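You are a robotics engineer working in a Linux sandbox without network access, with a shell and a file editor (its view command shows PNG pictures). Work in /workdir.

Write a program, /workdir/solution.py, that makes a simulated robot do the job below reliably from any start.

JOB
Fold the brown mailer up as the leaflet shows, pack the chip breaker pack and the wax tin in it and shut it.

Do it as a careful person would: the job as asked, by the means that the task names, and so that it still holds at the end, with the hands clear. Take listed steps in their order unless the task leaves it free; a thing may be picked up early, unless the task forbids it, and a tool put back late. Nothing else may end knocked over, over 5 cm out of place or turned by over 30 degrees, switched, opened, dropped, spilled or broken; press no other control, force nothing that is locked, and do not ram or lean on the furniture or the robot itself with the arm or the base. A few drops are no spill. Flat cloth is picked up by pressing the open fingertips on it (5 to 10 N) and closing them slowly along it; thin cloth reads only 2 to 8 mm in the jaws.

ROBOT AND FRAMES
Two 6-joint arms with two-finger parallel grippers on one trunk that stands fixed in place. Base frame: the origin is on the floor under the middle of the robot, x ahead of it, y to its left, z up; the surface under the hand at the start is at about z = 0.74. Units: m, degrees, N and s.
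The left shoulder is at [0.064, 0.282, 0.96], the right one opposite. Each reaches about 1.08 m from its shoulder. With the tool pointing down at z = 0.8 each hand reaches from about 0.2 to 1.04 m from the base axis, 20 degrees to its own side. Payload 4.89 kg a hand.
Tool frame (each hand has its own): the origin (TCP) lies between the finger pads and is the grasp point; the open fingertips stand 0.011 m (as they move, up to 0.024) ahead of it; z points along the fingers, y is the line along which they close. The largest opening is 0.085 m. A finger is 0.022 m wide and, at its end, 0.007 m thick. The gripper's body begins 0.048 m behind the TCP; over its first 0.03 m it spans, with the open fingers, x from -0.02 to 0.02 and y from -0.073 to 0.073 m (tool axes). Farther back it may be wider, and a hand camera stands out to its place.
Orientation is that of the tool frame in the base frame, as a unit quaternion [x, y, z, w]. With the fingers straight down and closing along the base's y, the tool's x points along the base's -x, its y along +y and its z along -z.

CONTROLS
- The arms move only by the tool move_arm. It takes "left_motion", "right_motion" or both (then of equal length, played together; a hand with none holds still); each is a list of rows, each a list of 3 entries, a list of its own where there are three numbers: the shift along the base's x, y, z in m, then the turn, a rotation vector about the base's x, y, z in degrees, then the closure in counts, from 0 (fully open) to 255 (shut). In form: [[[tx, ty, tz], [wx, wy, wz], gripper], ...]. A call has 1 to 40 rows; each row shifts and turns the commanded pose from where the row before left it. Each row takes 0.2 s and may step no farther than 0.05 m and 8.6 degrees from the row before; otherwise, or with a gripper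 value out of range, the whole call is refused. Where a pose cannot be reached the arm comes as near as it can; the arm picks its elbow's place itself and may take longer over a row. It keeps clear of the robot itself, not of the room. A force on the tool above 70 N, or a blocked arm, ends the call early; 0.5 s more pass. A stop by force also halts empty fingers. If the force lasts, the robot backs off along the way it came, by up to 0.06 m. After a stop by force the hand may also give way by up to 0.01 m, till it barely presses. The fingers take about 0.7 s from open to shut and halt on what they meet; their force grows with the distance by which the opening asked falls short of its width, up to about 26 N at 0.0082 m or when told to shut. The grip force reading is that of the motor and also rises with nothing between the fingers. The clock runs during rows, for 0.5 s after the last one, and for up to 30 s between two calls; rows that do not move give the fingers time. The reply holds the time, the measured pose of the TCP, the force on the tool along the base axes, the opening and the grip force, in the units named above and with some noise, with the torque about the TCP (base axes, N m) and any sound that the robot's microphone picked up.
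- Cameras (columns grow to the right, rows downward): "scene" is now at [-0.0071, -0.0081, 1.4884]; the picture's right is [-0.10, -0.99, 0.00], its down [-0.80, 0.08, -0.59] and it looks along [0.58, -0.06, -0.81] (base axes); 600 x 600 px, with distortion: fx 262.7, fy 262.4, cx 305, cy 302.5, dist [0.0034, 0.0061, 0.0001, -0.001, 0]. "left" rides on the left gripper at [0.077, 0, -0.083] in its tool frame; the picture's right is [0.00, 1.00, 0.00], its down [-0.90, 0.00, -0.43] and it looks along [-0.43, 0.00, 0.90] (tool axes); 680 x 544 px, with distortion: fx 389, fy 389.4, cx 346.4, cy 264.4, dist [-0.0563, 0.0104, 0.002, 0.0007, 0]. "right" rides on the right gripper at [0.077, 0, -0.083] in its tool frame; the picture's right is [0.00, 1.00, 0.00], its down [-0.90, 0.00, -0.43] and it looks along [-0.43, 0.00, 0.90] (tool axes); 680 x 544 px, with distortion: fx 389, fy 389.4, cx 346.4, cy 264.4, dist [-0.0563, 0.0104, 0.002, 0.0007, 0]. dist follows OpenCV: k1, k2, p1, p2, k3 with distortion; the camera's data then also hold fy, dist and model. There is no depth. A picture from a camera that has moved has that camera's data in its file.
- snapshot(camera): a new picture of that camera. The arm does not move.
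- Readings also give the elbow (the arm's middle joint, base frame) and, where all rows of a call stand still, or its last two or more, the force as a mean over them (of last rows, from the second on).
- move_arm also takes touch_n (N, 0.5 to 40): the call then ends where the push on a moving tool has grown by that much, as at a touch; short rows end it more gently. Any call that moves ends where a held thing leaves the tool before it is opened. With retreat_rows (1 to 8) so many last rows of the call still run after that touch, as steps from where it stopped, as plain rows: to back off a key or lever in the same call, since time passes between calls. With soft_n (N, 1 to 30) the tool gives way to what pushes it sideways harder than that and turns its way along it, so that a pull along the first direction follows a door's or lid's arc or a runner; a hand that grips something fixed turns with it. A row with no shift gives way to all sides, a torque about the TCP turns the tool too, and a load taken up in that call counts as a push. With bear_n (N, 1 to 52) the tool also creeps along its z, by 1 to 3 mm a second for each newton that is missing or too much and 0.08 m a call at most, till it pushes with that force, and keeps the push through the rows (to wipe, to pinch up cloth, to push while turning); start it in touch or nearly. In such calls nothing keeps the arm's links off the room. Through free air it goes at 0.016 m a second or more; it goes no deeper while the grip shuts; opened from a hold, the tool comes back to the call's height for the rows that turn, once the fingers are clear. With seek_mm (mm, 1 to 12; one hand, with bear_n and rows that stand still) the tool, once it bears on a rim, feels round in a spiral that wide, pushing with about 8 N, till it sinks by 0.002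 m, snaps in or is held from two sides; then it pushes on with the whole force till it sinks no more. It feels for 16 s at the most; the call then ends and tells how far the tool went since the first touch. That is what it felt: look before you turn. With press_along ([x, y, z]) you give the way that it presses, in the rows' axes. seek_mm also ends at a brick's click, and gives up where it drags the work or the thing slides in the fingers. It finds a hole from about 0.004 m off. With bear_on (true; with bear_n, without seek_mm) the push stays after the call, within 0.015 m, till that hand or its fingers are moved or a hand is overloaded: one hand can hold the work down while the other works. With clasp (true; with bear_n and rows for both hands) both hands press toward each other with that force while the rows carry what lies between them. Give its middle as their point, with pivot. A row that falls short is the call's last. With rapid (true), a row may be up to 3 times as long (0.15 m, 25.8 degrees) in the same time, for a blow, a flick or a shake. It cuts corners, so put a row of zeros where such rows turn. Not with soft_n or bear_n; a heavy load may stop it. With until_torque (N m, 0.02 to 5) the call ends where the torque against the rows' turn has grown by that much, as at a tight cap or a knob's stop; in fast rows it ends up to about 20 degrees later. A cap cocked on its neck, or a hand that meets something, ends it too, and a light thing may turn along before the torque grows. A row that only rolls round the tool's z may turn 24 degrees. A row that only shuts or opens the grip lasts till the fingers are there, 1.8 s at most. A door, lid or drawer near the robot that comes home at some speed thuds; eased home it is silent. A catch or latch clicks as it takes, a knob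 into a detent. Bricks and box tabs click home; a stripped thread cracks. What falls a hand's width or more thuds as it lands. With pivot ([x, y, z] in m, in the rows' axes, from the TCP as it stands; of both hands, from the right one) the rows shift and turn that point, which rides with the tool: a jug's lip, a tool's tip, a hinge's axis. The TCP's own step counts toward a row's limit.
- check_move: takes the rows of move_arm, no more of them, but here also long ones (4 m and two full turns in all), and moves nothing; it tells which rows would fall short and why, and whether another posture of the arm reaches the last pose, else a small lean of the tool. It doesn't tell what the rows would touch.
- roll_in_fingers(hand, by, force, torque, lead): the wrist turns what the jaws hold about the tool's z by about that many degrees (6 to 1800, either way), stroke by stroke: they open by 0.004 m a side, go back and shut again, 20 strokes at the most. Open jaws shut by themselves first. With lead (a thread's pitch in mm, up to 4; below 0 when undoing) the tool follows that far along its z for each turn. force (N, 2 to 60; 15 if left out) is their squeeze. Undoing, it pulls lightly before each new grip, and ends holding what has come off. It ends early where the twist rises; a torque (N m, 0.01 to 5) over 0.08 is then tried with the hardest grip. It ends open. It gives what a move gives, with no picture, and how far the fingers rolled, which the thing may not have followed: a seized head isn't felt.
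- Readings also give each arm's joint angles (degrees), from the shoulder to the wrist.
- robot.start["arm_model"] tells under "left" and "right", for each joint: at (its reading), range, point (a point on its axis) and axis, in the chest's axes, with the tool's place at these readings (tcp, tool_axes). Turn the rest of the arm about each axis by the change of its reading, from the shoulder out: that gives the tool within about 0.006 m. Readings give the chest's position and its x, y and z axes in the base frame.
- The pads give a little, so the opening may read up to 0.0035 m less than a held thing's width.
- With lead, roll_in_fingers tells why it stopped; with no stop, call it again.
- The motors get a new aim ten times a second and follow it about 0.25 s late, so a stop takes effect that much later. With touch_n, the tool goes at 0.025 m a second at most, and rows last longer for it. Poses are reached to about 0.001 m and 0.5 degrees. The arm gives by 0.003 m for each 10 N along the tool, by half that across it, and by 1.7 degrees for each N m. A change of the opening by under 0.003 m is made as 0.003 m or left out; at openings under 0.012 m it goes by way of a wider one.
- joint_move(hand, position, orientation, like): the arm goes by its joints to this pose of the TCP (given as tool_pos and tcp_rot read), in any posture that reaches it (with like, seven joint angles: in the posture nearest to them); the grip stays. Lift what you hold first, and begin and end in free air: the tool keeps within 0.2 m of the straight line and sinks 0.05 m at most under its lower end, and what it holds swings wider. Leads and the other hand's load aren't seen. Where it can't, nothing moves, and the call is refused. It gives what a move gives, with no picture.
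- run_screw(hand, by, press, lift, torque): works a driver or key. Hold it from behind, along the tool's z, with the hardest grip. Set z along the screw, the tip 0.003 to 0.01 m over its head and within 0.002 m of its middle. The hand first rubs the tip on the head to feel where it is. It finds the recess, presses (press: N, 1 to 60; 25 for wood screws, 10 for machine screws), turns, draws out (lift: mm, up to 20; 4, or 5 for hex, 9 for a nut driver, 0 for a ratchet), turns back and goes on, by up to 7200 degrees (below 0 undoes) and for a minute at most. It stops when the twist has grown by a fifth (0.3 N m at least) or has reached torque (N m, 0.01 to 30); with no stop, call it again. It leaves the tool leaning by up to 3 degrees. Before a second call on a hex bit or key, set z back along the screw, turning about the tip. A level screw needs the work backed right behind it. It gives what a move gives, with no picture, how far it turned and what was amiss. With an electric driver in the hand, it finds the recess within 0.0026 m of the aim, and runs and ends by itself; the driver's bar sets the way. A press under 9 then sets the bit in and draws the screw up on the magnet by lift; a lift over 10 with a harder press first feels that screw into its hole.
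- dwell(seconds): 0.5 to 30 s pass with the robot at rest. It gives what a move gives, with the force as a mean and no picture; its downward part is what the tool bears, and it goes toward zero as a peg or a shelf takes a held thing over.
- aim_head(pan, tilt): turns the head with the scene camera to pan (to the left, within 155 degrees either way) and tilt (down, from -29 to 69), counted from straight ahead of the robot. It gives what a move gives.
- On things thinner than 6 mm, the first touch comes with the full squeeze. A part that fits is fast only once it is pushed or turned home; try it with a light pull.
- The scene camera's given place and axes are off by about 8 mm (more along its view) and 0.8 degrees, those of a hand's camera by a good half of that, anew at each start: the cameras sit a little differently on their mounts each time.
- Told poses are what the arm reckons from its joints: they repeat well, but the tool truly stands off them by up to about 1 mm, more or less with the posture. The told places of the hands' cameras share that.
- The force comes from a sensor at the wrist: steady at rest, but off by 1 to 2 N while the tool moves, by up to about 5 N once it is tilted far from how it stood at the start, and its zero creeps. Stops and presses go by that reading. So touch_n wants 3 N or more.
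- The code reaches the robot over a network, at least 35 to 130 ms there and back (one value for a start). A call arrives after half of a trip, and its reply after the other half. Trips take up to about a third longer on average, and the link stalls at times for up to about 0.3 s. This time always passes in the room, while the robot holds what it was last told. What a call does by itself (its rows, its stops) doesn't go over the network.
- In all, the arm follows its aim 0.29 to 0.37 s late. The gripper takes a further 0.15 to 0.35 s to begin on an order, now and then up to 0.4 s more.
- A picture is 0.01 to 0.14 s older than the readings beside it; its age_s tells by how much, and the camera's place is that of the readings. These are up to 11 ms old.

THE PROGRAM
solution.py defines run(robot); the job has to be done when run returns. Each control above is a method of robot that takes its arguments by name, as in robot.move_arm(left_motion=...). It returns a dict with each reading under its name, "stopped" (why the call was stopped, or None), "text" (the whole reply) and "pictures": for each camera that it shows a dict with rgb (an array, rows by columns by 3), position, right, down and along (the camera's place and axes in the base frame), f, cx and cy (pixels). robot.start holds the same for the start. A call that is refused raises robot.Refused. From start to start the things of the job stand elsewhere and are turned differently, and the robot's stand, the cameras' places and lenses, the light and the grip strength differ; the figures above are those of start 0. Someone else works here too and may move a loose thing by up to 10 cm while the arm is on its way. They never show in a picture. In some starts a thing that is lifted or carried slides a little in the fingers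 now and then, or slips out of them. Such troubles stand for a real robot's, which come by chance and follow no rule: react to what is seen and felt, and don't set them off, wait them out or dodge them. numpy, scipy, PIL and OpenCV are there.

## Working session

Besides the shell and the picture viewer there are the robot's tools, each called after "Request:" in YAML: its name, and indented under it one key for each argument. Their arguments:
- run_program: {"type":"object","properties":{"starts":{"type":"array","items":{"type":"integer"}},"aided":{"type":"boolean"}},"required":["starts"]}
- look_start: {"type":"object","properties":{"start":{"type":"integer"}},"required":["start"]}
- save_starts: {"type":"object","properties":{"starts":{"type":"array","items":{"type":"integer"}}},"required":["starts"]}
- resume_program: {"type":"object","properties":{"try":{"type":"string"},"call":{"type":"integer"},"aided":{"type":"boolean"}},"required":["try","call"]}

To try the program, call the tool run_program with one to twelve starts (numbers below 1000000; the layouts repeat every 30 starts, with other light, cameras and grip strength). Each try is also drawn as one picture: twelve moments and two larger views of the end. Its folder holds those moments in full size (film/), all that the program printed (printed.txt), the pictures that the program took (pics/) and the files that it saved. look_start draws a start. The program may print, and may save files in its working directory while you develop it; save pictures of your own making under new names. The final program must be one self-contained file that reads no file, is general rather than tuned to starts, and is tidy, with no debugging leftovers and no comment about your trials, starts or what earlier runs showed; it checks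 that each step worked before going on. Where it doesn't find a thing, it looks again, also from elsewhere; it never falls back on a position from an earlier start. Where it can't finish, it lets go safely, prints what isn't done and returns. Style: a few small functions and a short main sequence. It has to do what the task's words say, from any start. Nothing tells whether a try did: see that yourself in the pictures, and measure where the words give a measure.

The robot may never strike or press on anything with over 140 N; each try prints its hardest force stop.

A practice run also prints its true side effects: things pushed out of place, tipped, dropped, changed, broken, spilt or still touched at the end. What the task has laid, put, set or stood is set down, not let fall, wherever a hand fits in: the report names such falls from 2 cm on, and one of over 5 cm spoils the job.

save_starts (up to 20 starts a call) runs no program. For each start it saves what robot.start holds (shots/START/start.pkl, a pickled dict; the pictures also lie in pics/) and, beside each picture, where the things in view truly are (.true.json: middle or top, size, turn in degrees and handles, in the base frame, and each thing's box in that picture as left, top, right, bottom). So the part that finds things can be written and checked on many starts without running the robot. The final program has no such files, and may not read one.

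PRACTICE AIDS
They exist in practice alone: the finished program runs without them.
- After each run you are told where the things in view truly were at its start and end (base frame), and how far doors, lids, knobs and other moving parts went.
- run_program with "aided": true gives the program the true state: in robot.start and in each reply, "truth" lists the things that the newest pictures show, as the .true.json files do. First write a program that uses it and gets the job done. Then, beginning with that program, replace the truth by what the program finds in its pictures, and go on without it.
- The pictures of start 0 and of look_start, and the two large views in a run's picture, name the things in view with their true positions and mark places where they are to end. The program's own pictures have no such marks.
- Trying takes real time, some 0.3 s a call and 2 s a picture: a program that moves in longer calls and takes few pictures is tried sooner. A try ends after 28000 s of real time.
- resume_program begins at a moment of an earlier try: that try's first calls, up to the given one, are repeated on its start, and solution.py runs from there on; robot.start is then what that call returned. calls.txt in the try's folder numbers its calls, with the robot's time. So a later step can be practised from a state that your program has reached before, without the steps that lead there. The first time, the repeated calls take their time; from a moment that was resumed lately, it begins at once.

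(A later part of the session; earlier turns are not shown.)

```bash
cd /workdir; cat dev/h2.py; cat dev/vt.py; cat dev/v4.py; cat dev/lay.py; cat dev/lg.sh
```

```text
from_steps=1
HN={1:'right',-1:'left'}
UP=A([0,0,1.])
def W(b,pose):
    p,R,w=pose; return (b.o+b.B.apply(p/1000),b.B*R,int(round(np.clip(255*(1-w/85),0,255))))
def mv(b,s,poses,other=None,**kw):
    L=lambda P:[W(b,p) for p in (P if isinstance(P,list) else [P])]
    d={HN[s]:L(poses)}
    if other is not None: d[HN[-s]]=L(other)
    kw.setdefault('quiet','tag' not in kw)
    b.go(**d,**kw)
    for h in d:
        e=np.linalg.norm(b.pose(h)[0]-b.cmd[h][0])*1000
        if e>4 and np.linalg.norm(b.last[h+'_wrist_force'])<6: print('  SHORT',h,e,b.calls)
    if 'tag' in kw: b.angles()
def cur(b,s):
    p,R=b.cmd[HN[s]]; return (b.B.inv().apply(p-b.o)*1000,b.B.inv()*R,85*(1-b.grip[HN[s]]/255))
def meas(b,s):
    p,R=b.pose(HN[s]); return (b.B.inv().apply(p-b.o)*1000,b.B.inv()*R,b.last[HN[s]+'_opening']*1000)
def sh(pose,d,w=None): return (pose[0]+A(d),pose[1],pose[2] if w is None else w)
Z0={1:np.zeros(3),-1:np.zeros(3)}
def F(b,s): return b.B.inv().apply(A(b.last[HN[s]+'_wrist_force'])-Z0[s])
def zero(b,s): Z0[s]=A(b.last[HN[s]+'_wrist_force']); b.sync(HN[s])
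def dwell(b,t): b.last=b.r.dwell(seconds=t); b.calls+=1
def locate(b):
    T={t['name']:t for t in b.last['truth']}; m=T['brown mailer']
    loc={'front wall':(0,-54),'back wall':(0,54),'left outer wall':(-98.3,0),'right outer wall':(98.3,0)}
    P=[((0,0),m['centre'][:2])]+[(v,T['brown mailer '+k]['pivot'][:2]) for k,v in loc.items() if 'brown mailer '+k in T]
    a=A([p[0] for p in P])/1000; c=A([p[1] for p in P]); a0=a-a.mean(0); c0=c-c.mean(0)
    y0=np.radians(m['yaw']); w=0.005
    yaw=np.arctan2((a0[:,0]*c0[:,1]-a0[:,1]*c0[:,0]).sum()+w*np.sin(y0),(a0*c0).sum()+w*np.cos(y0))
    R=rz(np.degrees(yaw)); o=c.mean(0)-R.apply([*a.mean(0),0])[:2]
    b.frame(*o,np.degrees(yaw)); print('frame',o*1000,round(np.degrees(yaw),1),len(P))
def lean_on(b,s,n,want,first,k=3,tol=1,tag=''):
    "go along -n until the force along n is want"
    n=A(n,float); d=first; tot=0
    for i in range(8):
        mv(b,s,sh(cur(b,s),-n*d),step=0.004); f=F(b,s)@n; tot+=d
        if f>want-tol: break
        d=np.clip((want-f)/k,0.5,max(2.5,want/6))
    print('   lean',tag,i+1,round(tot,1),F(b,s),b.where(HN[s]))
    return f
def press(b,s,pose,n=30):
    mv(b,s,sh(pose,(0,0,8))); zero(b,s); lean_on(b,s,UP,n,8+n/3.3,tol=4,tag='hold')
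def up(b,s,dz):
    p=cur(b,s); mv(b,s,[sh(p,(0,0,14)),sh(p,(0,0,dz))])
def park(s): return tip((200*s,-40,230),tool(-90,15,0,s))
import sys,time,pickle; sys.path[:0]=['/workdir/dev']
for f in ('a_geo','b_vis'): exec(open(f'/workdir/src/{f}.py').read())
from lay import truth,start
np.set_printoptions(precision=2,suppress=True,linewidth=200)
def new_things():
    return (Thing("mailer",mailer_panels(),3,brown),solid("pack",both_halves([(67.5,-27.5),(67.5,27.5)]),16,navy),solid("tin",[(27*cos(a),27*sin(a)) for a in range(0,360,20)],17,green_rimmed))
def hand_poses(r): return [Pose(1000*vec(*r[n+'_tool_pos']),Rotation.from_quat(r[n+'_tcp_rot']),1000*r[n+'_opening']) for n in NAME.values()]
def draw(thing,view,sc=1):
    im=np.uint8(np.clip(view.rgb*110,0,255)); im[view.open==0,2]=120; im=cv2.resize(im,None,fx=sc,fy=sc,interpolation=cv2.INTER_CUBIC)
    px=view.project(thing.corners()); w,n=outline_points(thing,view,px)
    if len(w):
        e=edge_offsets(thing,view,w@px,n,3)
        for p,x in zip(w@px,e): cv2.circle(im,tuple(np.int32((p+.5)*sc)),1,(0,255,0) if abs(x)<1 else (255,255,0) if abs(x)<2 else (255,0,0),-1)
    return im
def true_pose(T):
    "flat blank pose from many panel centres/pivots"
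    T={t['name']:t for t in T} if isinstance(T,list) else T; m=T['brown mailer']
    loc={'front wall':(0,-54),'back wall':(0,54),'left outer wall':(-98.3,0),'right outer wall':(98.3,0)}
    for k,q in (('wall top',157.4),('inner wall',164.1)):
        for s,n in NAME.items():
            if abs(T.get(f'brown mailer {n} outer wall',{}).get('now',9))<1: loc[f'{n} {k}']=(q*s,0)
    P=[((0,0),m['centre'][:2])]+[(v,T['brown mailer '+k]['pivot'][:2]) for k,v in loc.items() if 'brown mailer '+k in T]
    a=np.array([p[0] for p in P])/1000; c=np.array([p[1] for p in P]); a0=a-a.mean(0); c0=c-c.mean(0); y0=np.radians(m['yaw']); w=0.002
    yaw=np.degrees(np.arctan2((a0[:,0]*c0[:,1]-a0[:,1]*c0[:,0]).sum()+w*np.sin(y0),(a0*c0).sum()+w*np.cos(y0)))
    return vec(*(c.mean(0)-turn(UP,yaw).apply([*a.mean(0),0])[:2])*1000,yaw)
def xyz(t): return vec(t.state['x'],t.state['y'],t.state['yaw'])
def hulls(r,st=None):
    st=st or r; out=[]
    for p,n in zip(hand_poses(r),NAME.values()): out+=arm_hulls(p,1000*vec(*r[n+'_elbow']),1000*(vec(*st['arm_model'][n]['point'][0])+st['chest position']))
    return out
import re
src=open('/workdir/dev/vt.py').read(); exec(src)
code=open('/workdir/src/b_vis.py').read(); exec(code[code.index('def best_place'):].replace('return moves[cost.argmin()]','return moves[cost.argmin()],top,free,low,cost.min(),cost[~moves.any(1)][0]'))
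ims=[]; res={}
for i in range(30):
    s=start(i); M,P,C=new_things(); mount=np.zeros(6); t0=time.time()
    v=View(s['pictures']['scene'],mount,hulls(s),vec(550,0)); search(M,v,vec(550,0),450,np.arange(-180,180,6)); fit(M,[v],dict(x=20,y=20,yaw=5),reaches=(6,4,3))
    sh={k:1000*vec(*s['arm_model'][n]['point'][0]) for k,n in NAME.items()}
    m,top,free,low,c,c0=best_place(M,v,sh); im=np.uint8(np.clip(top*110,0,255)); im[free==0,0]=200; im=np.ascontiguousarray(im)
    q=(M.corners(x=M.state['x']+m[0],y=M.state['y']+m[1],yaw=M.state['yaw']+m[2])[:,:2]-low)/4
    cv2.drawContours(im,cv2.findContours(paint(free.shape,[q[p] for p in M.prisms]),0,1)[0],-1,(0,255,255),1)
    im=np.ascontiguousarray(im.transpose(1,0,2)[::-1,::-1][30:200,15:-15]); cv2.putText(im,str(i),(5,15),0,0.5,(255,255,255),1); ims.append(im)
    res[i]=true_pose(truth(i))+m; print(i,m,res[i].round(),'%.1f>%.1f'%(c0,c),end=' | ' if i%2==0 else '\n')
pickle.dump(res,open('/workdir/dev/goals.pkl','wb'))
cv2.imwrite('v/a.png',np.vstack([np.hstack(ims[k:k+6]) for k in range(0,30,6)])[...,::-1])
import json,pickle,glob,numpy as np
def truth(i):
    T={}
    for f in glob.glob(f'/workdir/shots/{i}/pics/*.true.json'):
        d=json.load(open(f)); d=d['things'] if isinstance(d,dict) else d
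        for t in d: T[t['name']]=t
    return T
def start(i): return pickle.load(open(f'/workdir/shots/{i}/start.pkl','rb'))
if __name__=='__main__':
  for i in range(30):
    T=truth(i); m=T['brown mailer']; c=np.array(m['centre']); a=np.radians(m['yaw']); R=np.array([[np.cos(a),np.sin(a)],[-np.sin(a),np.cos(a)]])
    s=start(i); L=lambda p:'(%d,%d)'%tuple(R@(np.array(p[:2])-c[:2])*1000)
    print(i,c[:2],m['yaw'],' '.join(f"{n.split()[-1]}{L(t['centre'])}"+(f"{(t['yaw']-m['yaw']+90)%180-90:.0f}" if 'pack' in n or 'leaf' in n else '') for n,t in T.items() if not n.startswith('brown')),'| L',L(s['left_tool_pos']),s['left_tool_pos'][2],'R',L(s['right_tool_pos']),s['right_tool_pos'][2],s['head pan, tilt'],round(s['pictures']['scene']['f']))
#!/bin/bash
cd /workdir; d=$(ls -d runs/* | tail -1); cat $d/log.txt | sed -E "s/ (${1:-zzz})=-?[0-9]+//g; s/array//; s/ err \[[^]]*\]//; s/ +/ /g"; date
```

```bash
cd /workdir; ls runs | tail -14; for r in 033 035 037; do d=$(ls -d runs/${r}*); echo == $d; grep -v "^ *\[" $d/log.txt | sed -E 's/array//; s/ +/ /g' | cut -c1-230 | awk 'NR%3==0' | tail -14; done; sed -n 1,200p dev/lib1.py | grep -n "def angles" -A8
```

```text
028_start1
029_start1
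030_start1
031_start1
032_start1
033_start1
034_start1
035_start1
036_start1
037_start1
038_start11
038_start18
038_start23
038_start28
== runs/033_start1
pack [-209.6 194.5 8. ] 73.4088431122297
 bacwal=89 frowal=90 Lbacear=90 lid=-1 Rbacear=90 Rfroear=90 Rinnwal=87 Rlidwin=-1 Routwal=90 Rwaltop=92 tucfla=1 [(([-1.3, 0.1, 2. ]), -86.0, 0)]
#188 z50 l at [ 1.7 -0.8 50.3] err [1.7 1.2 4.3] F [2.5 0.1 7.7] op 54.8 
#189 z30 l at [ 1.8 -0.9 29.6] err [1.8 1.1 3.6] F [ 3. -1.1 5.9] op 54.8 
#190 z22 l at [ 1.6 -1.5 21.1] err [1.7 0.6 3.1] F [2.3 0.3 5.5] op 54.8 
#191 z18 l at [ 1.5 -1.5 17.1] err [1.6 0.6 3.1] F [ 2. -0.7 5.3] op 54.8 
#192 z15 l at [ 1.5 -0.9 14.1] err [1.6 1.2 3.1] F [ 3. -0.3 5.4] op 54.8 
#193 z12 l at [ 1.3 -1.5 10.8] err [1.4 0.5 2.8] F [2.4 0.6 5.4] op 54.8 
#195 open l at [ 1.3 -1.4 11.6] err [1.2 0.6 0.6] F [ 0.5 -0.4 0.7] op 62.4 
#196 out l at [-199.3 -40.1 230. ] err [ 0.7 -0.2 0. ] F [ 0.6 -1.3 0.1] op 0.0 
frame [ 423. -163.] -25.2 3
 bacwal=90 frowal=90 lid=-1 Rbacear=90 Rfroear=90 Rinnwal=86 Rlidwin=-1 Routwal=90 Rwaltop=94 tucfla=1 [(([ 0., -0., 1.]), -25.0, 0)]
#204 down r at [-76.4 125.3 20.2] err [-0.7 -0.7 4. ] F [-0.4 -0.5 0.5] op 53.2 t=0.60 stopped in row 1 (right hand): the force on the tool changed 
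 bacwal=90 frowal=90 Lbacear=90 Lfroear=90 Linnwal=88 Llidwin=33 Loutwal=90 Lwaltop=91 Rlidwin=1 Rwaltop=94 tucfla=1 [(([17.9, 37.1, 71. ]), -2.0, 90)]
== runs/035_start1
 hold [-4.2 -5.2 27.1] [ 0.3 -4.5 41.1]
#225 w99 r at [ 93.4 13. 105.6] err [ 0.8 -1.2 0.6] F [2.4 1.1 0.6] op 0.0 
 bacwal=89 frowal=90 Lbacear=90 Lfroear=90 Linnwal=88 Loutwal=90 Lwaltop=91 lid=-3 Rbacear=90 Rlidwin=163 Rwaltop=92 tucfla=1 [(([0. , 0.7, 1. ]), -87.0, 0)]
 Lbacear=90 Lfroear=90 Linnwal=88 Llidwin=96 Loutwal=90 Lwaltop=91 Rfroear=90 Rinnwal=87 Rlidwin=97 Routwal=90 Rwaltop=92 tucfla=1 [(([0. , 0.7, 1. ]), -87.0, 0)]
 hold [-7.1 -4.8 28.5] [-95.2 -4.3 62.1]
#238 e15 r at [ 0.2 37. 217.2] err [0.1 0.4 4.3] F [-1.6 -0.7 9.1] op 0.0 
 bacwal=89 frowal=90 Lbacear=90 Lfroear=90 Linnwal=88 Llidwin=96 Loutwal=90 Lwaltop=91 lid=8 Rlidwin=97 Rwaltop=92 tucfla=3 [(([0. , 0.3, 1. ]), -87.0, 0)]
#241 e84 r at [ 0.5 -1.7 171. ] err [0.3 0. 1.8] F [ 1. -2.2 3.5] op 0.0 
 bacwal=90 frowal=90 Lbacear=91 Lfroear=91 Linnwal=88 Llidwin=96 Loutwal=90 Lwaltop=91 lid=10 Rlidwin=97 Rwaltop=92 tucfla=96 [(([0. , 0.3, 1. ]), -87.0, 0)]
#244 f(45, 106) r at [ 0.9 -51.5 98.3] err [0.8 0.5 0.1] F [ 0.6 -0.5 -0.1] op 0.0 
 frowal=90 Lbacear=91 Lfroear=91 Linnwal=88 Llidwin=96 Loutwal=90 Lwaltop=91 lid=5 Rfroear=90 Rlidwin=97 Rwaltop=92 tucfla=56 [(([1. , 0.3, 1. ]), -87.0, 0)]
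#247 f(22, 109) r at [ -0.2 -56.6 56.4] err [-0.3 0.6 0.4] F [ 0.2 -0.6 0.4] op 0.0 
 bacwal=91 frowal=90 Lbacear=91 Lfroear=91 Linnwal=88 Llidwin=96 Loutwal=90 Lwaltop=91 lid=5 Rfroear=90 Rinnwal=87 Rwaltop=92 [(([1. , 0.3, 1. ]), -87.0, 0)]
 bacwal=91 frowal=90 Lbacear=91 Lfroear=91 Linnwal=88 Llidwin=96 Loutwal=90 Lwaltop=91 lid=5 Rlidwin=97 Rwaltop=92 tucfla=56 [(([1. , 0.3, 1. ]), -87.0, 0)]
== runs/037_start1
#240 face r at [ -0.4 -15.1 155.4] err [-0.4 0.4 2.2] F [ 1.6 -1.4 3.8] op 0.0 
 bacwal=91 frowal=90 Lbacear=90 Linnwal=88 Llidwin=96 Loutwal=90 Lwaltop=91 lid=0 Rinnwal=87 Rlidwin=97 Rwaltop=92 tucfla=51 [(([0. , 0.3, 1. ]), -87.0, 0)]
#244 lid40 r at [ -0.5 -57.6 118.1] err [-0.5 0.3 2. ] F [ 1.1 -0.7 2.5] op 85.2 
 bacwal=91 frowal=90 Lbacear=90 Linnwal=88 Llidwin=96 Loutwal=90 Lwaltop=91 lid=46 Rinnwal=87 Rlidwin=97 Rwaltop=92 tucfla=68 [(([ 0.9, -2.7, 1. ]), -89.0, 0)]
 (held thing left, row 4 )
#249 l32 r at [ -0.2 -19.5 85.6] err [-0.2 -0.2 0. ] F [-0.4 -2.6 2.9] op 46.8 
 bacwal=91 frowal=90 Lbacear=90 Linnwal=88 Llidwin=96 Loutwal=90 Lwaltop=91 lid=65 Rinnwal=88 Rlidwin=96 Rwaltop=92 tucfla=106 [(([1.2, 3.3, 1. ]), -88.0, 0)]
#252 l12 r at [ 0.2 -49.9 64.9] err [ 0.2 0.7 -0.2] F [0.8 2. 1.6] op 71.2 
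 bacwal=91 frowal=89 Lbacear=90 Linnwal=88 Llidwin=96 Loutwal=90 Lwaltop=91 lid=84 Rinnwal=88 Rlidwin=96 Rwaltop=92 tucfla=95 [(([ 3.7, -6.8, 1. ]), -92.0, 0)]
#255 l-1.5 r at [ -0. -54.1 49.1] err [ 0. 0.6 -0.2] F [ 0.9 -0.7 2. ] op 70.8 
 bacwal=91 frowal=89 Lbacear=90 Linnwal=88 Llidwin=96 Loutwal=90 Lwaltop=91 lid=90 Rinnwal=88 Rlidwin=96 Rwaltop=92 tucfla=89 [(([ 3.7, -6.8, 1. ]), -92.0, 0)]
#259 up25 r at [ 0. -55.6 73.2] err [ 0.1 -0.8 -1.1] F [ 0.4 -0.6 -0.8] op 70.3 
 bacwal=91 frowal=89 Lbacear=90 Linnwal=88 Llidwin=96 Loutwal=90 Lwaltop=91 lid=90 Rinnwal=88 Rlidwin=96 Rwaltop=92 tucfla=89 [(([ 3.7, -6.8, 1. ]), -92.0, 0)]
 SHORT left 10.345669002182026 263
70:    def angles(s,r=None):
71-        r=r or s.last
72-        T=r.get('truth') or []
73-        if isinstance(T,dict): T=T['things']
74-        sh=lambda n:''.join(w[0].upper() if w in('left','right') else w[:3] for w in n.split()[2:])
75-        print('   ',' '.join(f"{sh(t['name'])}={t['now']:.0f}" for t in sorted(T,key=lambda t:t['name']) if 'now' in t and abs(t['now'])>0.4),
76-          [(s.B.inv().apply(A(t['centre'])-s.o)*1000,t['yaw'],t['tilt']) for t in T if t['name']=='brown mailer'])
77-import sys,functools
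78-def logged(f):
```

```bash
cd /workdir; cat dev/x1.py | head -60; cat dev/v3.py; python3 dev/lay.py | cut -c1-150
```

```text
import pickle,time
class Box:
    def frame(s): return s.o,s.R
def run(robot):
    T={t['name']:t for t in robot.start['truth']}; m=T['brown mailer']; b=Box(); b.o=vec(m['centre'][0]*1000,m['centre'][1]*1000,740); b.R=turn(UP,m['yaw'])
    h=Hands(robot,b); out=[]
    for name,f in (('B',lambda s:tip((190*s,20,226),tool(0,20,0,s))),('C',lambda s:tip((170*s,60,160),tool(-140,10,10,s))),('A',lookout)):
        if name=='B': h.move_both({s:[h.aimed(s).shift(0,0,50),f(s).shift(0,0,40),f(s)] for s in NAME})
        else: h.move_both({s:[f(s)] for s in NAME})
        print(name,[np.round(h.read(s).point-h.aim[s].point,1) for s in NAME],h.reply['time'],[l for l in h.reply['text'].split('\n') if not l.startswith(('left','right','truth','chest','head','time'))])
        for c in ('left','right')+(('scene',) if name=='A' else ()):
            r=robot.snapshot(camera=c); out.append((name,c,{k:v for k,v in r.items()}))
    pickle.dump((robot.start,out),open('views.pkl','wb'))
exec(open('/workdir/dev/vt.py').read())
import glob
ims=[]
for i in (11,18,23,28):
    st,out=pickle.load(open(f'runs/038_start{i}/views.pkl','rb')); M,P,C=new_things(); t0=time.time()
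    mounts={c:np.zeros(6) for c in ('left','right','scene')}
    T={}
    for r in [st]+[o[2] for o in out]: T.update({t['name']:t for t in r['truth']})
    tp=true_pose(T)
    v=View(st['pictures']['scene'],mounts['scene'],hulls(st),vec(550,0)); search(M,v,vec(550,0),450,np.arange(-180,180,6)); fit(M,[v],dict(x=20,y=20,yaw=5),reaches=(6,4,3))
    V={}
    for n,c,r in out:
        if c=='scene': continue
        p=r['pictures'][c]; ax=vec(p['right'],p['down'],p['along']).T; Rt=Rotation.from_matrix(ax@np.linalg.inv(vec((0,1,0),(-.9023,0,-.4312),(-.4312,0,.9023)).T))
        pose=Pose(1000*p['position']-Rt.apply([77,0,-83]),Rt,0)
        V[n,c]=View(p,mounts[c],arm_hulls(pose,vec(0,0,0),vec(0,0,0))[:4],M.frame()[0]+M.frame()[1].apply([0,110,0]))
    e0=xyz(M)-tp; a=fit(M,list(V.values()),dict(x=20,y=20,yaw=3),reaches=(40,30,20)); e1=xyz(M)-tp
    H=vec(4,4,5,.4,.4,.4)
    a=fit(M,list(V.values()),dict(x=20,y=20,yaw=3),[(mounts['left'],H),(mounts['right'],H)],reaches=(30,24,20,16,12,12,8,8,6,4,3,3))
    print(i,'scene',e0,'raw',e1,'cal',xyz(M)-tp,'%.2f'%a,mounts['left'],mounts['right'],'%.1fs'%(time.time()-t0))
    s0=dict(M.state)
    for k,v in V.items():
        M.state=dict(s0); a=fit(M,[v],dict(x=20,y=20,yaw=3),reaches=(6,3,3)); print('    ',k,xyz(M)-tp,'%.2f'%a,end='')
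    print(); M.state=s0
    if i==28: ims=[draw(M,V[n,'left'])[:420] for n in 'ABC']
cv2.imwrite('v/a.png',np.hstack(ims)[...,::-1])
0 [ 0.551 -0.008] -103.0 pack(-246,340)69 tin(200,118) leaflet(129,379)-31 twine(450,261) | L (-318,6) 1.0384 R (220,181) 1.0059 [-5.9, 54.0] 263
1 [ 0.402 -0.019] -88.0 pack(-212,197)75 tin(197,226) leaflet(53,402)-1 twine(356,440) | L (-166,143) 0.9743 R (232,248) 1.0075 [-0.4, 55.2] 258
2 [ 0.395 -0.014] -65.0 pack(-174,283)-89 tin(287,55) twine(417,312) | L (-159,207) 1.0546 R (318,122) 1.0246 [-0.2, 58.2] 265
3 [ 0.436 -0.09 ] -101.0 pack(-369,28)35 tin(202,174) twine(136,453) leaflet(-218,344)8 | L (-261,53) 1.0091 R (226,315) 1.0099 [-0.6, 49.2] 315
4 [0.357 0.01 ] -108.0 pack(-327,51)47 tin(198,103) strip(-497,-52) leaflet(-83,371)25 | L (-366,160) 1.0089 R (83,223) 1.0728 [1.6, 57.5] 270
5 [0.315 0.067] -68.0 pack(-264,289)-41 tin(225,161) strip(-443,332) twine(440,350) | L (-219,325) 1.0341 R (241,158) 1.0026 [21.9, 60.4] 229
6 [0.466 0.053] -73.0 pack(-280,236)40 tin(309,-31) strip(-451,233) brace(-498,78) twine(427,328) | L (-252,123) 0.9808 R (324,123) 1.0248 [6.4, 45.6]
7 [ 0.371 -0.017] -100.0 pack(-321,28)36 tin(224,197) leaflet(-123,354)9 | L (-300,158) 1.0551 R (158,180) 1.0557 [5.6, 53.1] 287
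8 [0.483 0.024] -96.0 pack(-281,175)85 tin(347,119) strip(-393,79) brace(-377,-74) | L (-174,24) 0.987 R (238,94) 1.0652 [-0.4, 56.8] 288
9 [0.559 0.063] -118.0 pack(-208,284)-16 tin(290,69) leaflet(82,386)-26 twine(371,361) | L (-203,-70) 1.0511 R (205,182) 0.9975 [-7.9, 48.9] 294
10 [ 0.552 -0.039] -74.0 pack(-246,270)58 tin(302,129) | L (-205,40) 1.0516 R (267,49) 0.9843 [2.2, 46.9] 299
11 [ 0.325 -0.061] -123.0 pack(-327,-27)-38 tin(11,409) twine(-52,538) leaflet(-314,326)35 | L (-342,94) 1.0435 R (6,395) 0.9642 [-4.6, 58.3] 237
12 [0.365 0.076] -99.0 pack(-253,141)-19 tin(313,229) twine(255,536) leaflet(-20,432)11 strip(-447,68) | L (-219,87) 1.0806 R (243,357) 1.0301 [3.0, 5
13 [0.396 0.09 ] -78.0 pack(-177,261)64 tin(334,59) strip(-469,221) brace(-414,35) | L (-305,289) 0.9763 R (237,104) 1.0697 [10.2, 48.4] 306
14 [ 0.402 -0.137] -59.0 pack(-333,310)-57 tin(246,111) twine(424,273) strip(-414,366) | L (-170,265) 0.9939 R (338,115) 1.0057 [0.0, 57.0] 224
15 [ 0.4   -0.005] -88.0 pack(-208,167)11 tin(348,-68) twine(368,392) strip(-409,67) leaflet(82,365)-5 | L (-188,134) 1.0758 R (421,274) 1.0339 [-7.0,
16 [0.367 0.021] -93.0 pack(-209,156)14 tin(223,208) leaflet(87,374)-3 strip(-436,67) | L (-243,224) 1.0487 R (240,158) 1.051 [5.4, 59.0] 248
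17 [ 0.317 -0.005] -109.0 pack(-350,108)-41 tin(232,198) twine(129,560) leaflet(-276,380)20 strip(-615,-55) | L (-464,256) 1.0024 R (203,480) 1.0204 [
18 [0.344 0.088] -52.0 pack(-93,331)69 tin(298,-55) leaflet(265,314)-38 strip(-330,406) | L (-98,381) 0.9871 R (242,82) 0.9923 [12.2, 59.1] 281
19 [ 0.459 -0.037] -75.0 pack(-314,182)-12 tin(282,146) leaflet(91,380)-22 | L (-214,255) 1.0804 R (253,73) 1.0318 [1.0, 54.3] 235
20 [ 0.343 -0.016] -102.0 pack(-381,49)77 tin(163,225) leaflet(-190,385)6 twine(191,513) strip(-485,9) | L (-314,267) 1.0063 R (175,393) 1.0066 [6.8, 
21 [0.471 0.057] -78.0 pack(-205,237)48 tin(432,36) strip(-457,193) leaflet(198,341)-17 | L (-234,234) 1.0438 R (275,117) 1.0806 [-1.8, 61.0] 288
22 [ 0.439 -0.073] -102.0 pack(-290,107)49 tin(169,285) | L (-195,73) 1.0599 R (222,117) 1.0352 [-2.7, 53.4] 305
23 [0.369 0.06 ] -78.0 pack(-152,287)-71 tin(424,178) strip(-492,254) twine(462,398) leaflet(142,430)-14 brace(-438,68) | L (-253,374) 0.9719 R (380,2
24 [0.4   0.195] -57.0 pack(-42,335)9 tin(383,-31) strip(-283,311) | L (-96,236) 1.0037 R (267,16) 1.009 [17.2, 45.7] 252
25 [ 0.373 -0.03 ] -105.0 pack(-343,70)26 tin(215,258) strip(-455,12) twine(194,550) leaflet(-152,401)11 | L (-260,86) 1.0373 R (145,311) 1.0446 [6.2,
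26 [0.463 0.083] -87.0 pack(-239,175)25 tin(395,69) strip(-505,128) | L (-291,240) 1.01 R (292,42) 1.0448 [-0.2, 55.2] 236
27 [0.597 0.062] -108.0 pack(-180,254)51 tin(340,-72) leaflet(144,391)-31 twine(507,277) | L (-213,-99) 1.012 R (274,218) 0.9821 [-9.6, 46.4] 302
28 [0.658 0.009] -98.0 pack(-194,149)-90 tin(227,-200) | L (-174,-161) 1.0542 R (225,-103) 1.0719 [-4.8, 51.2] 278
29 [ 0.437 -0.038] -77.0 pack(-216,203)28 tin(311,56) strip(-490,244) twine(467,372) | L (-264,302) 1.0713 R (360,61) 0.987 [0.2, 49.9] 226
```

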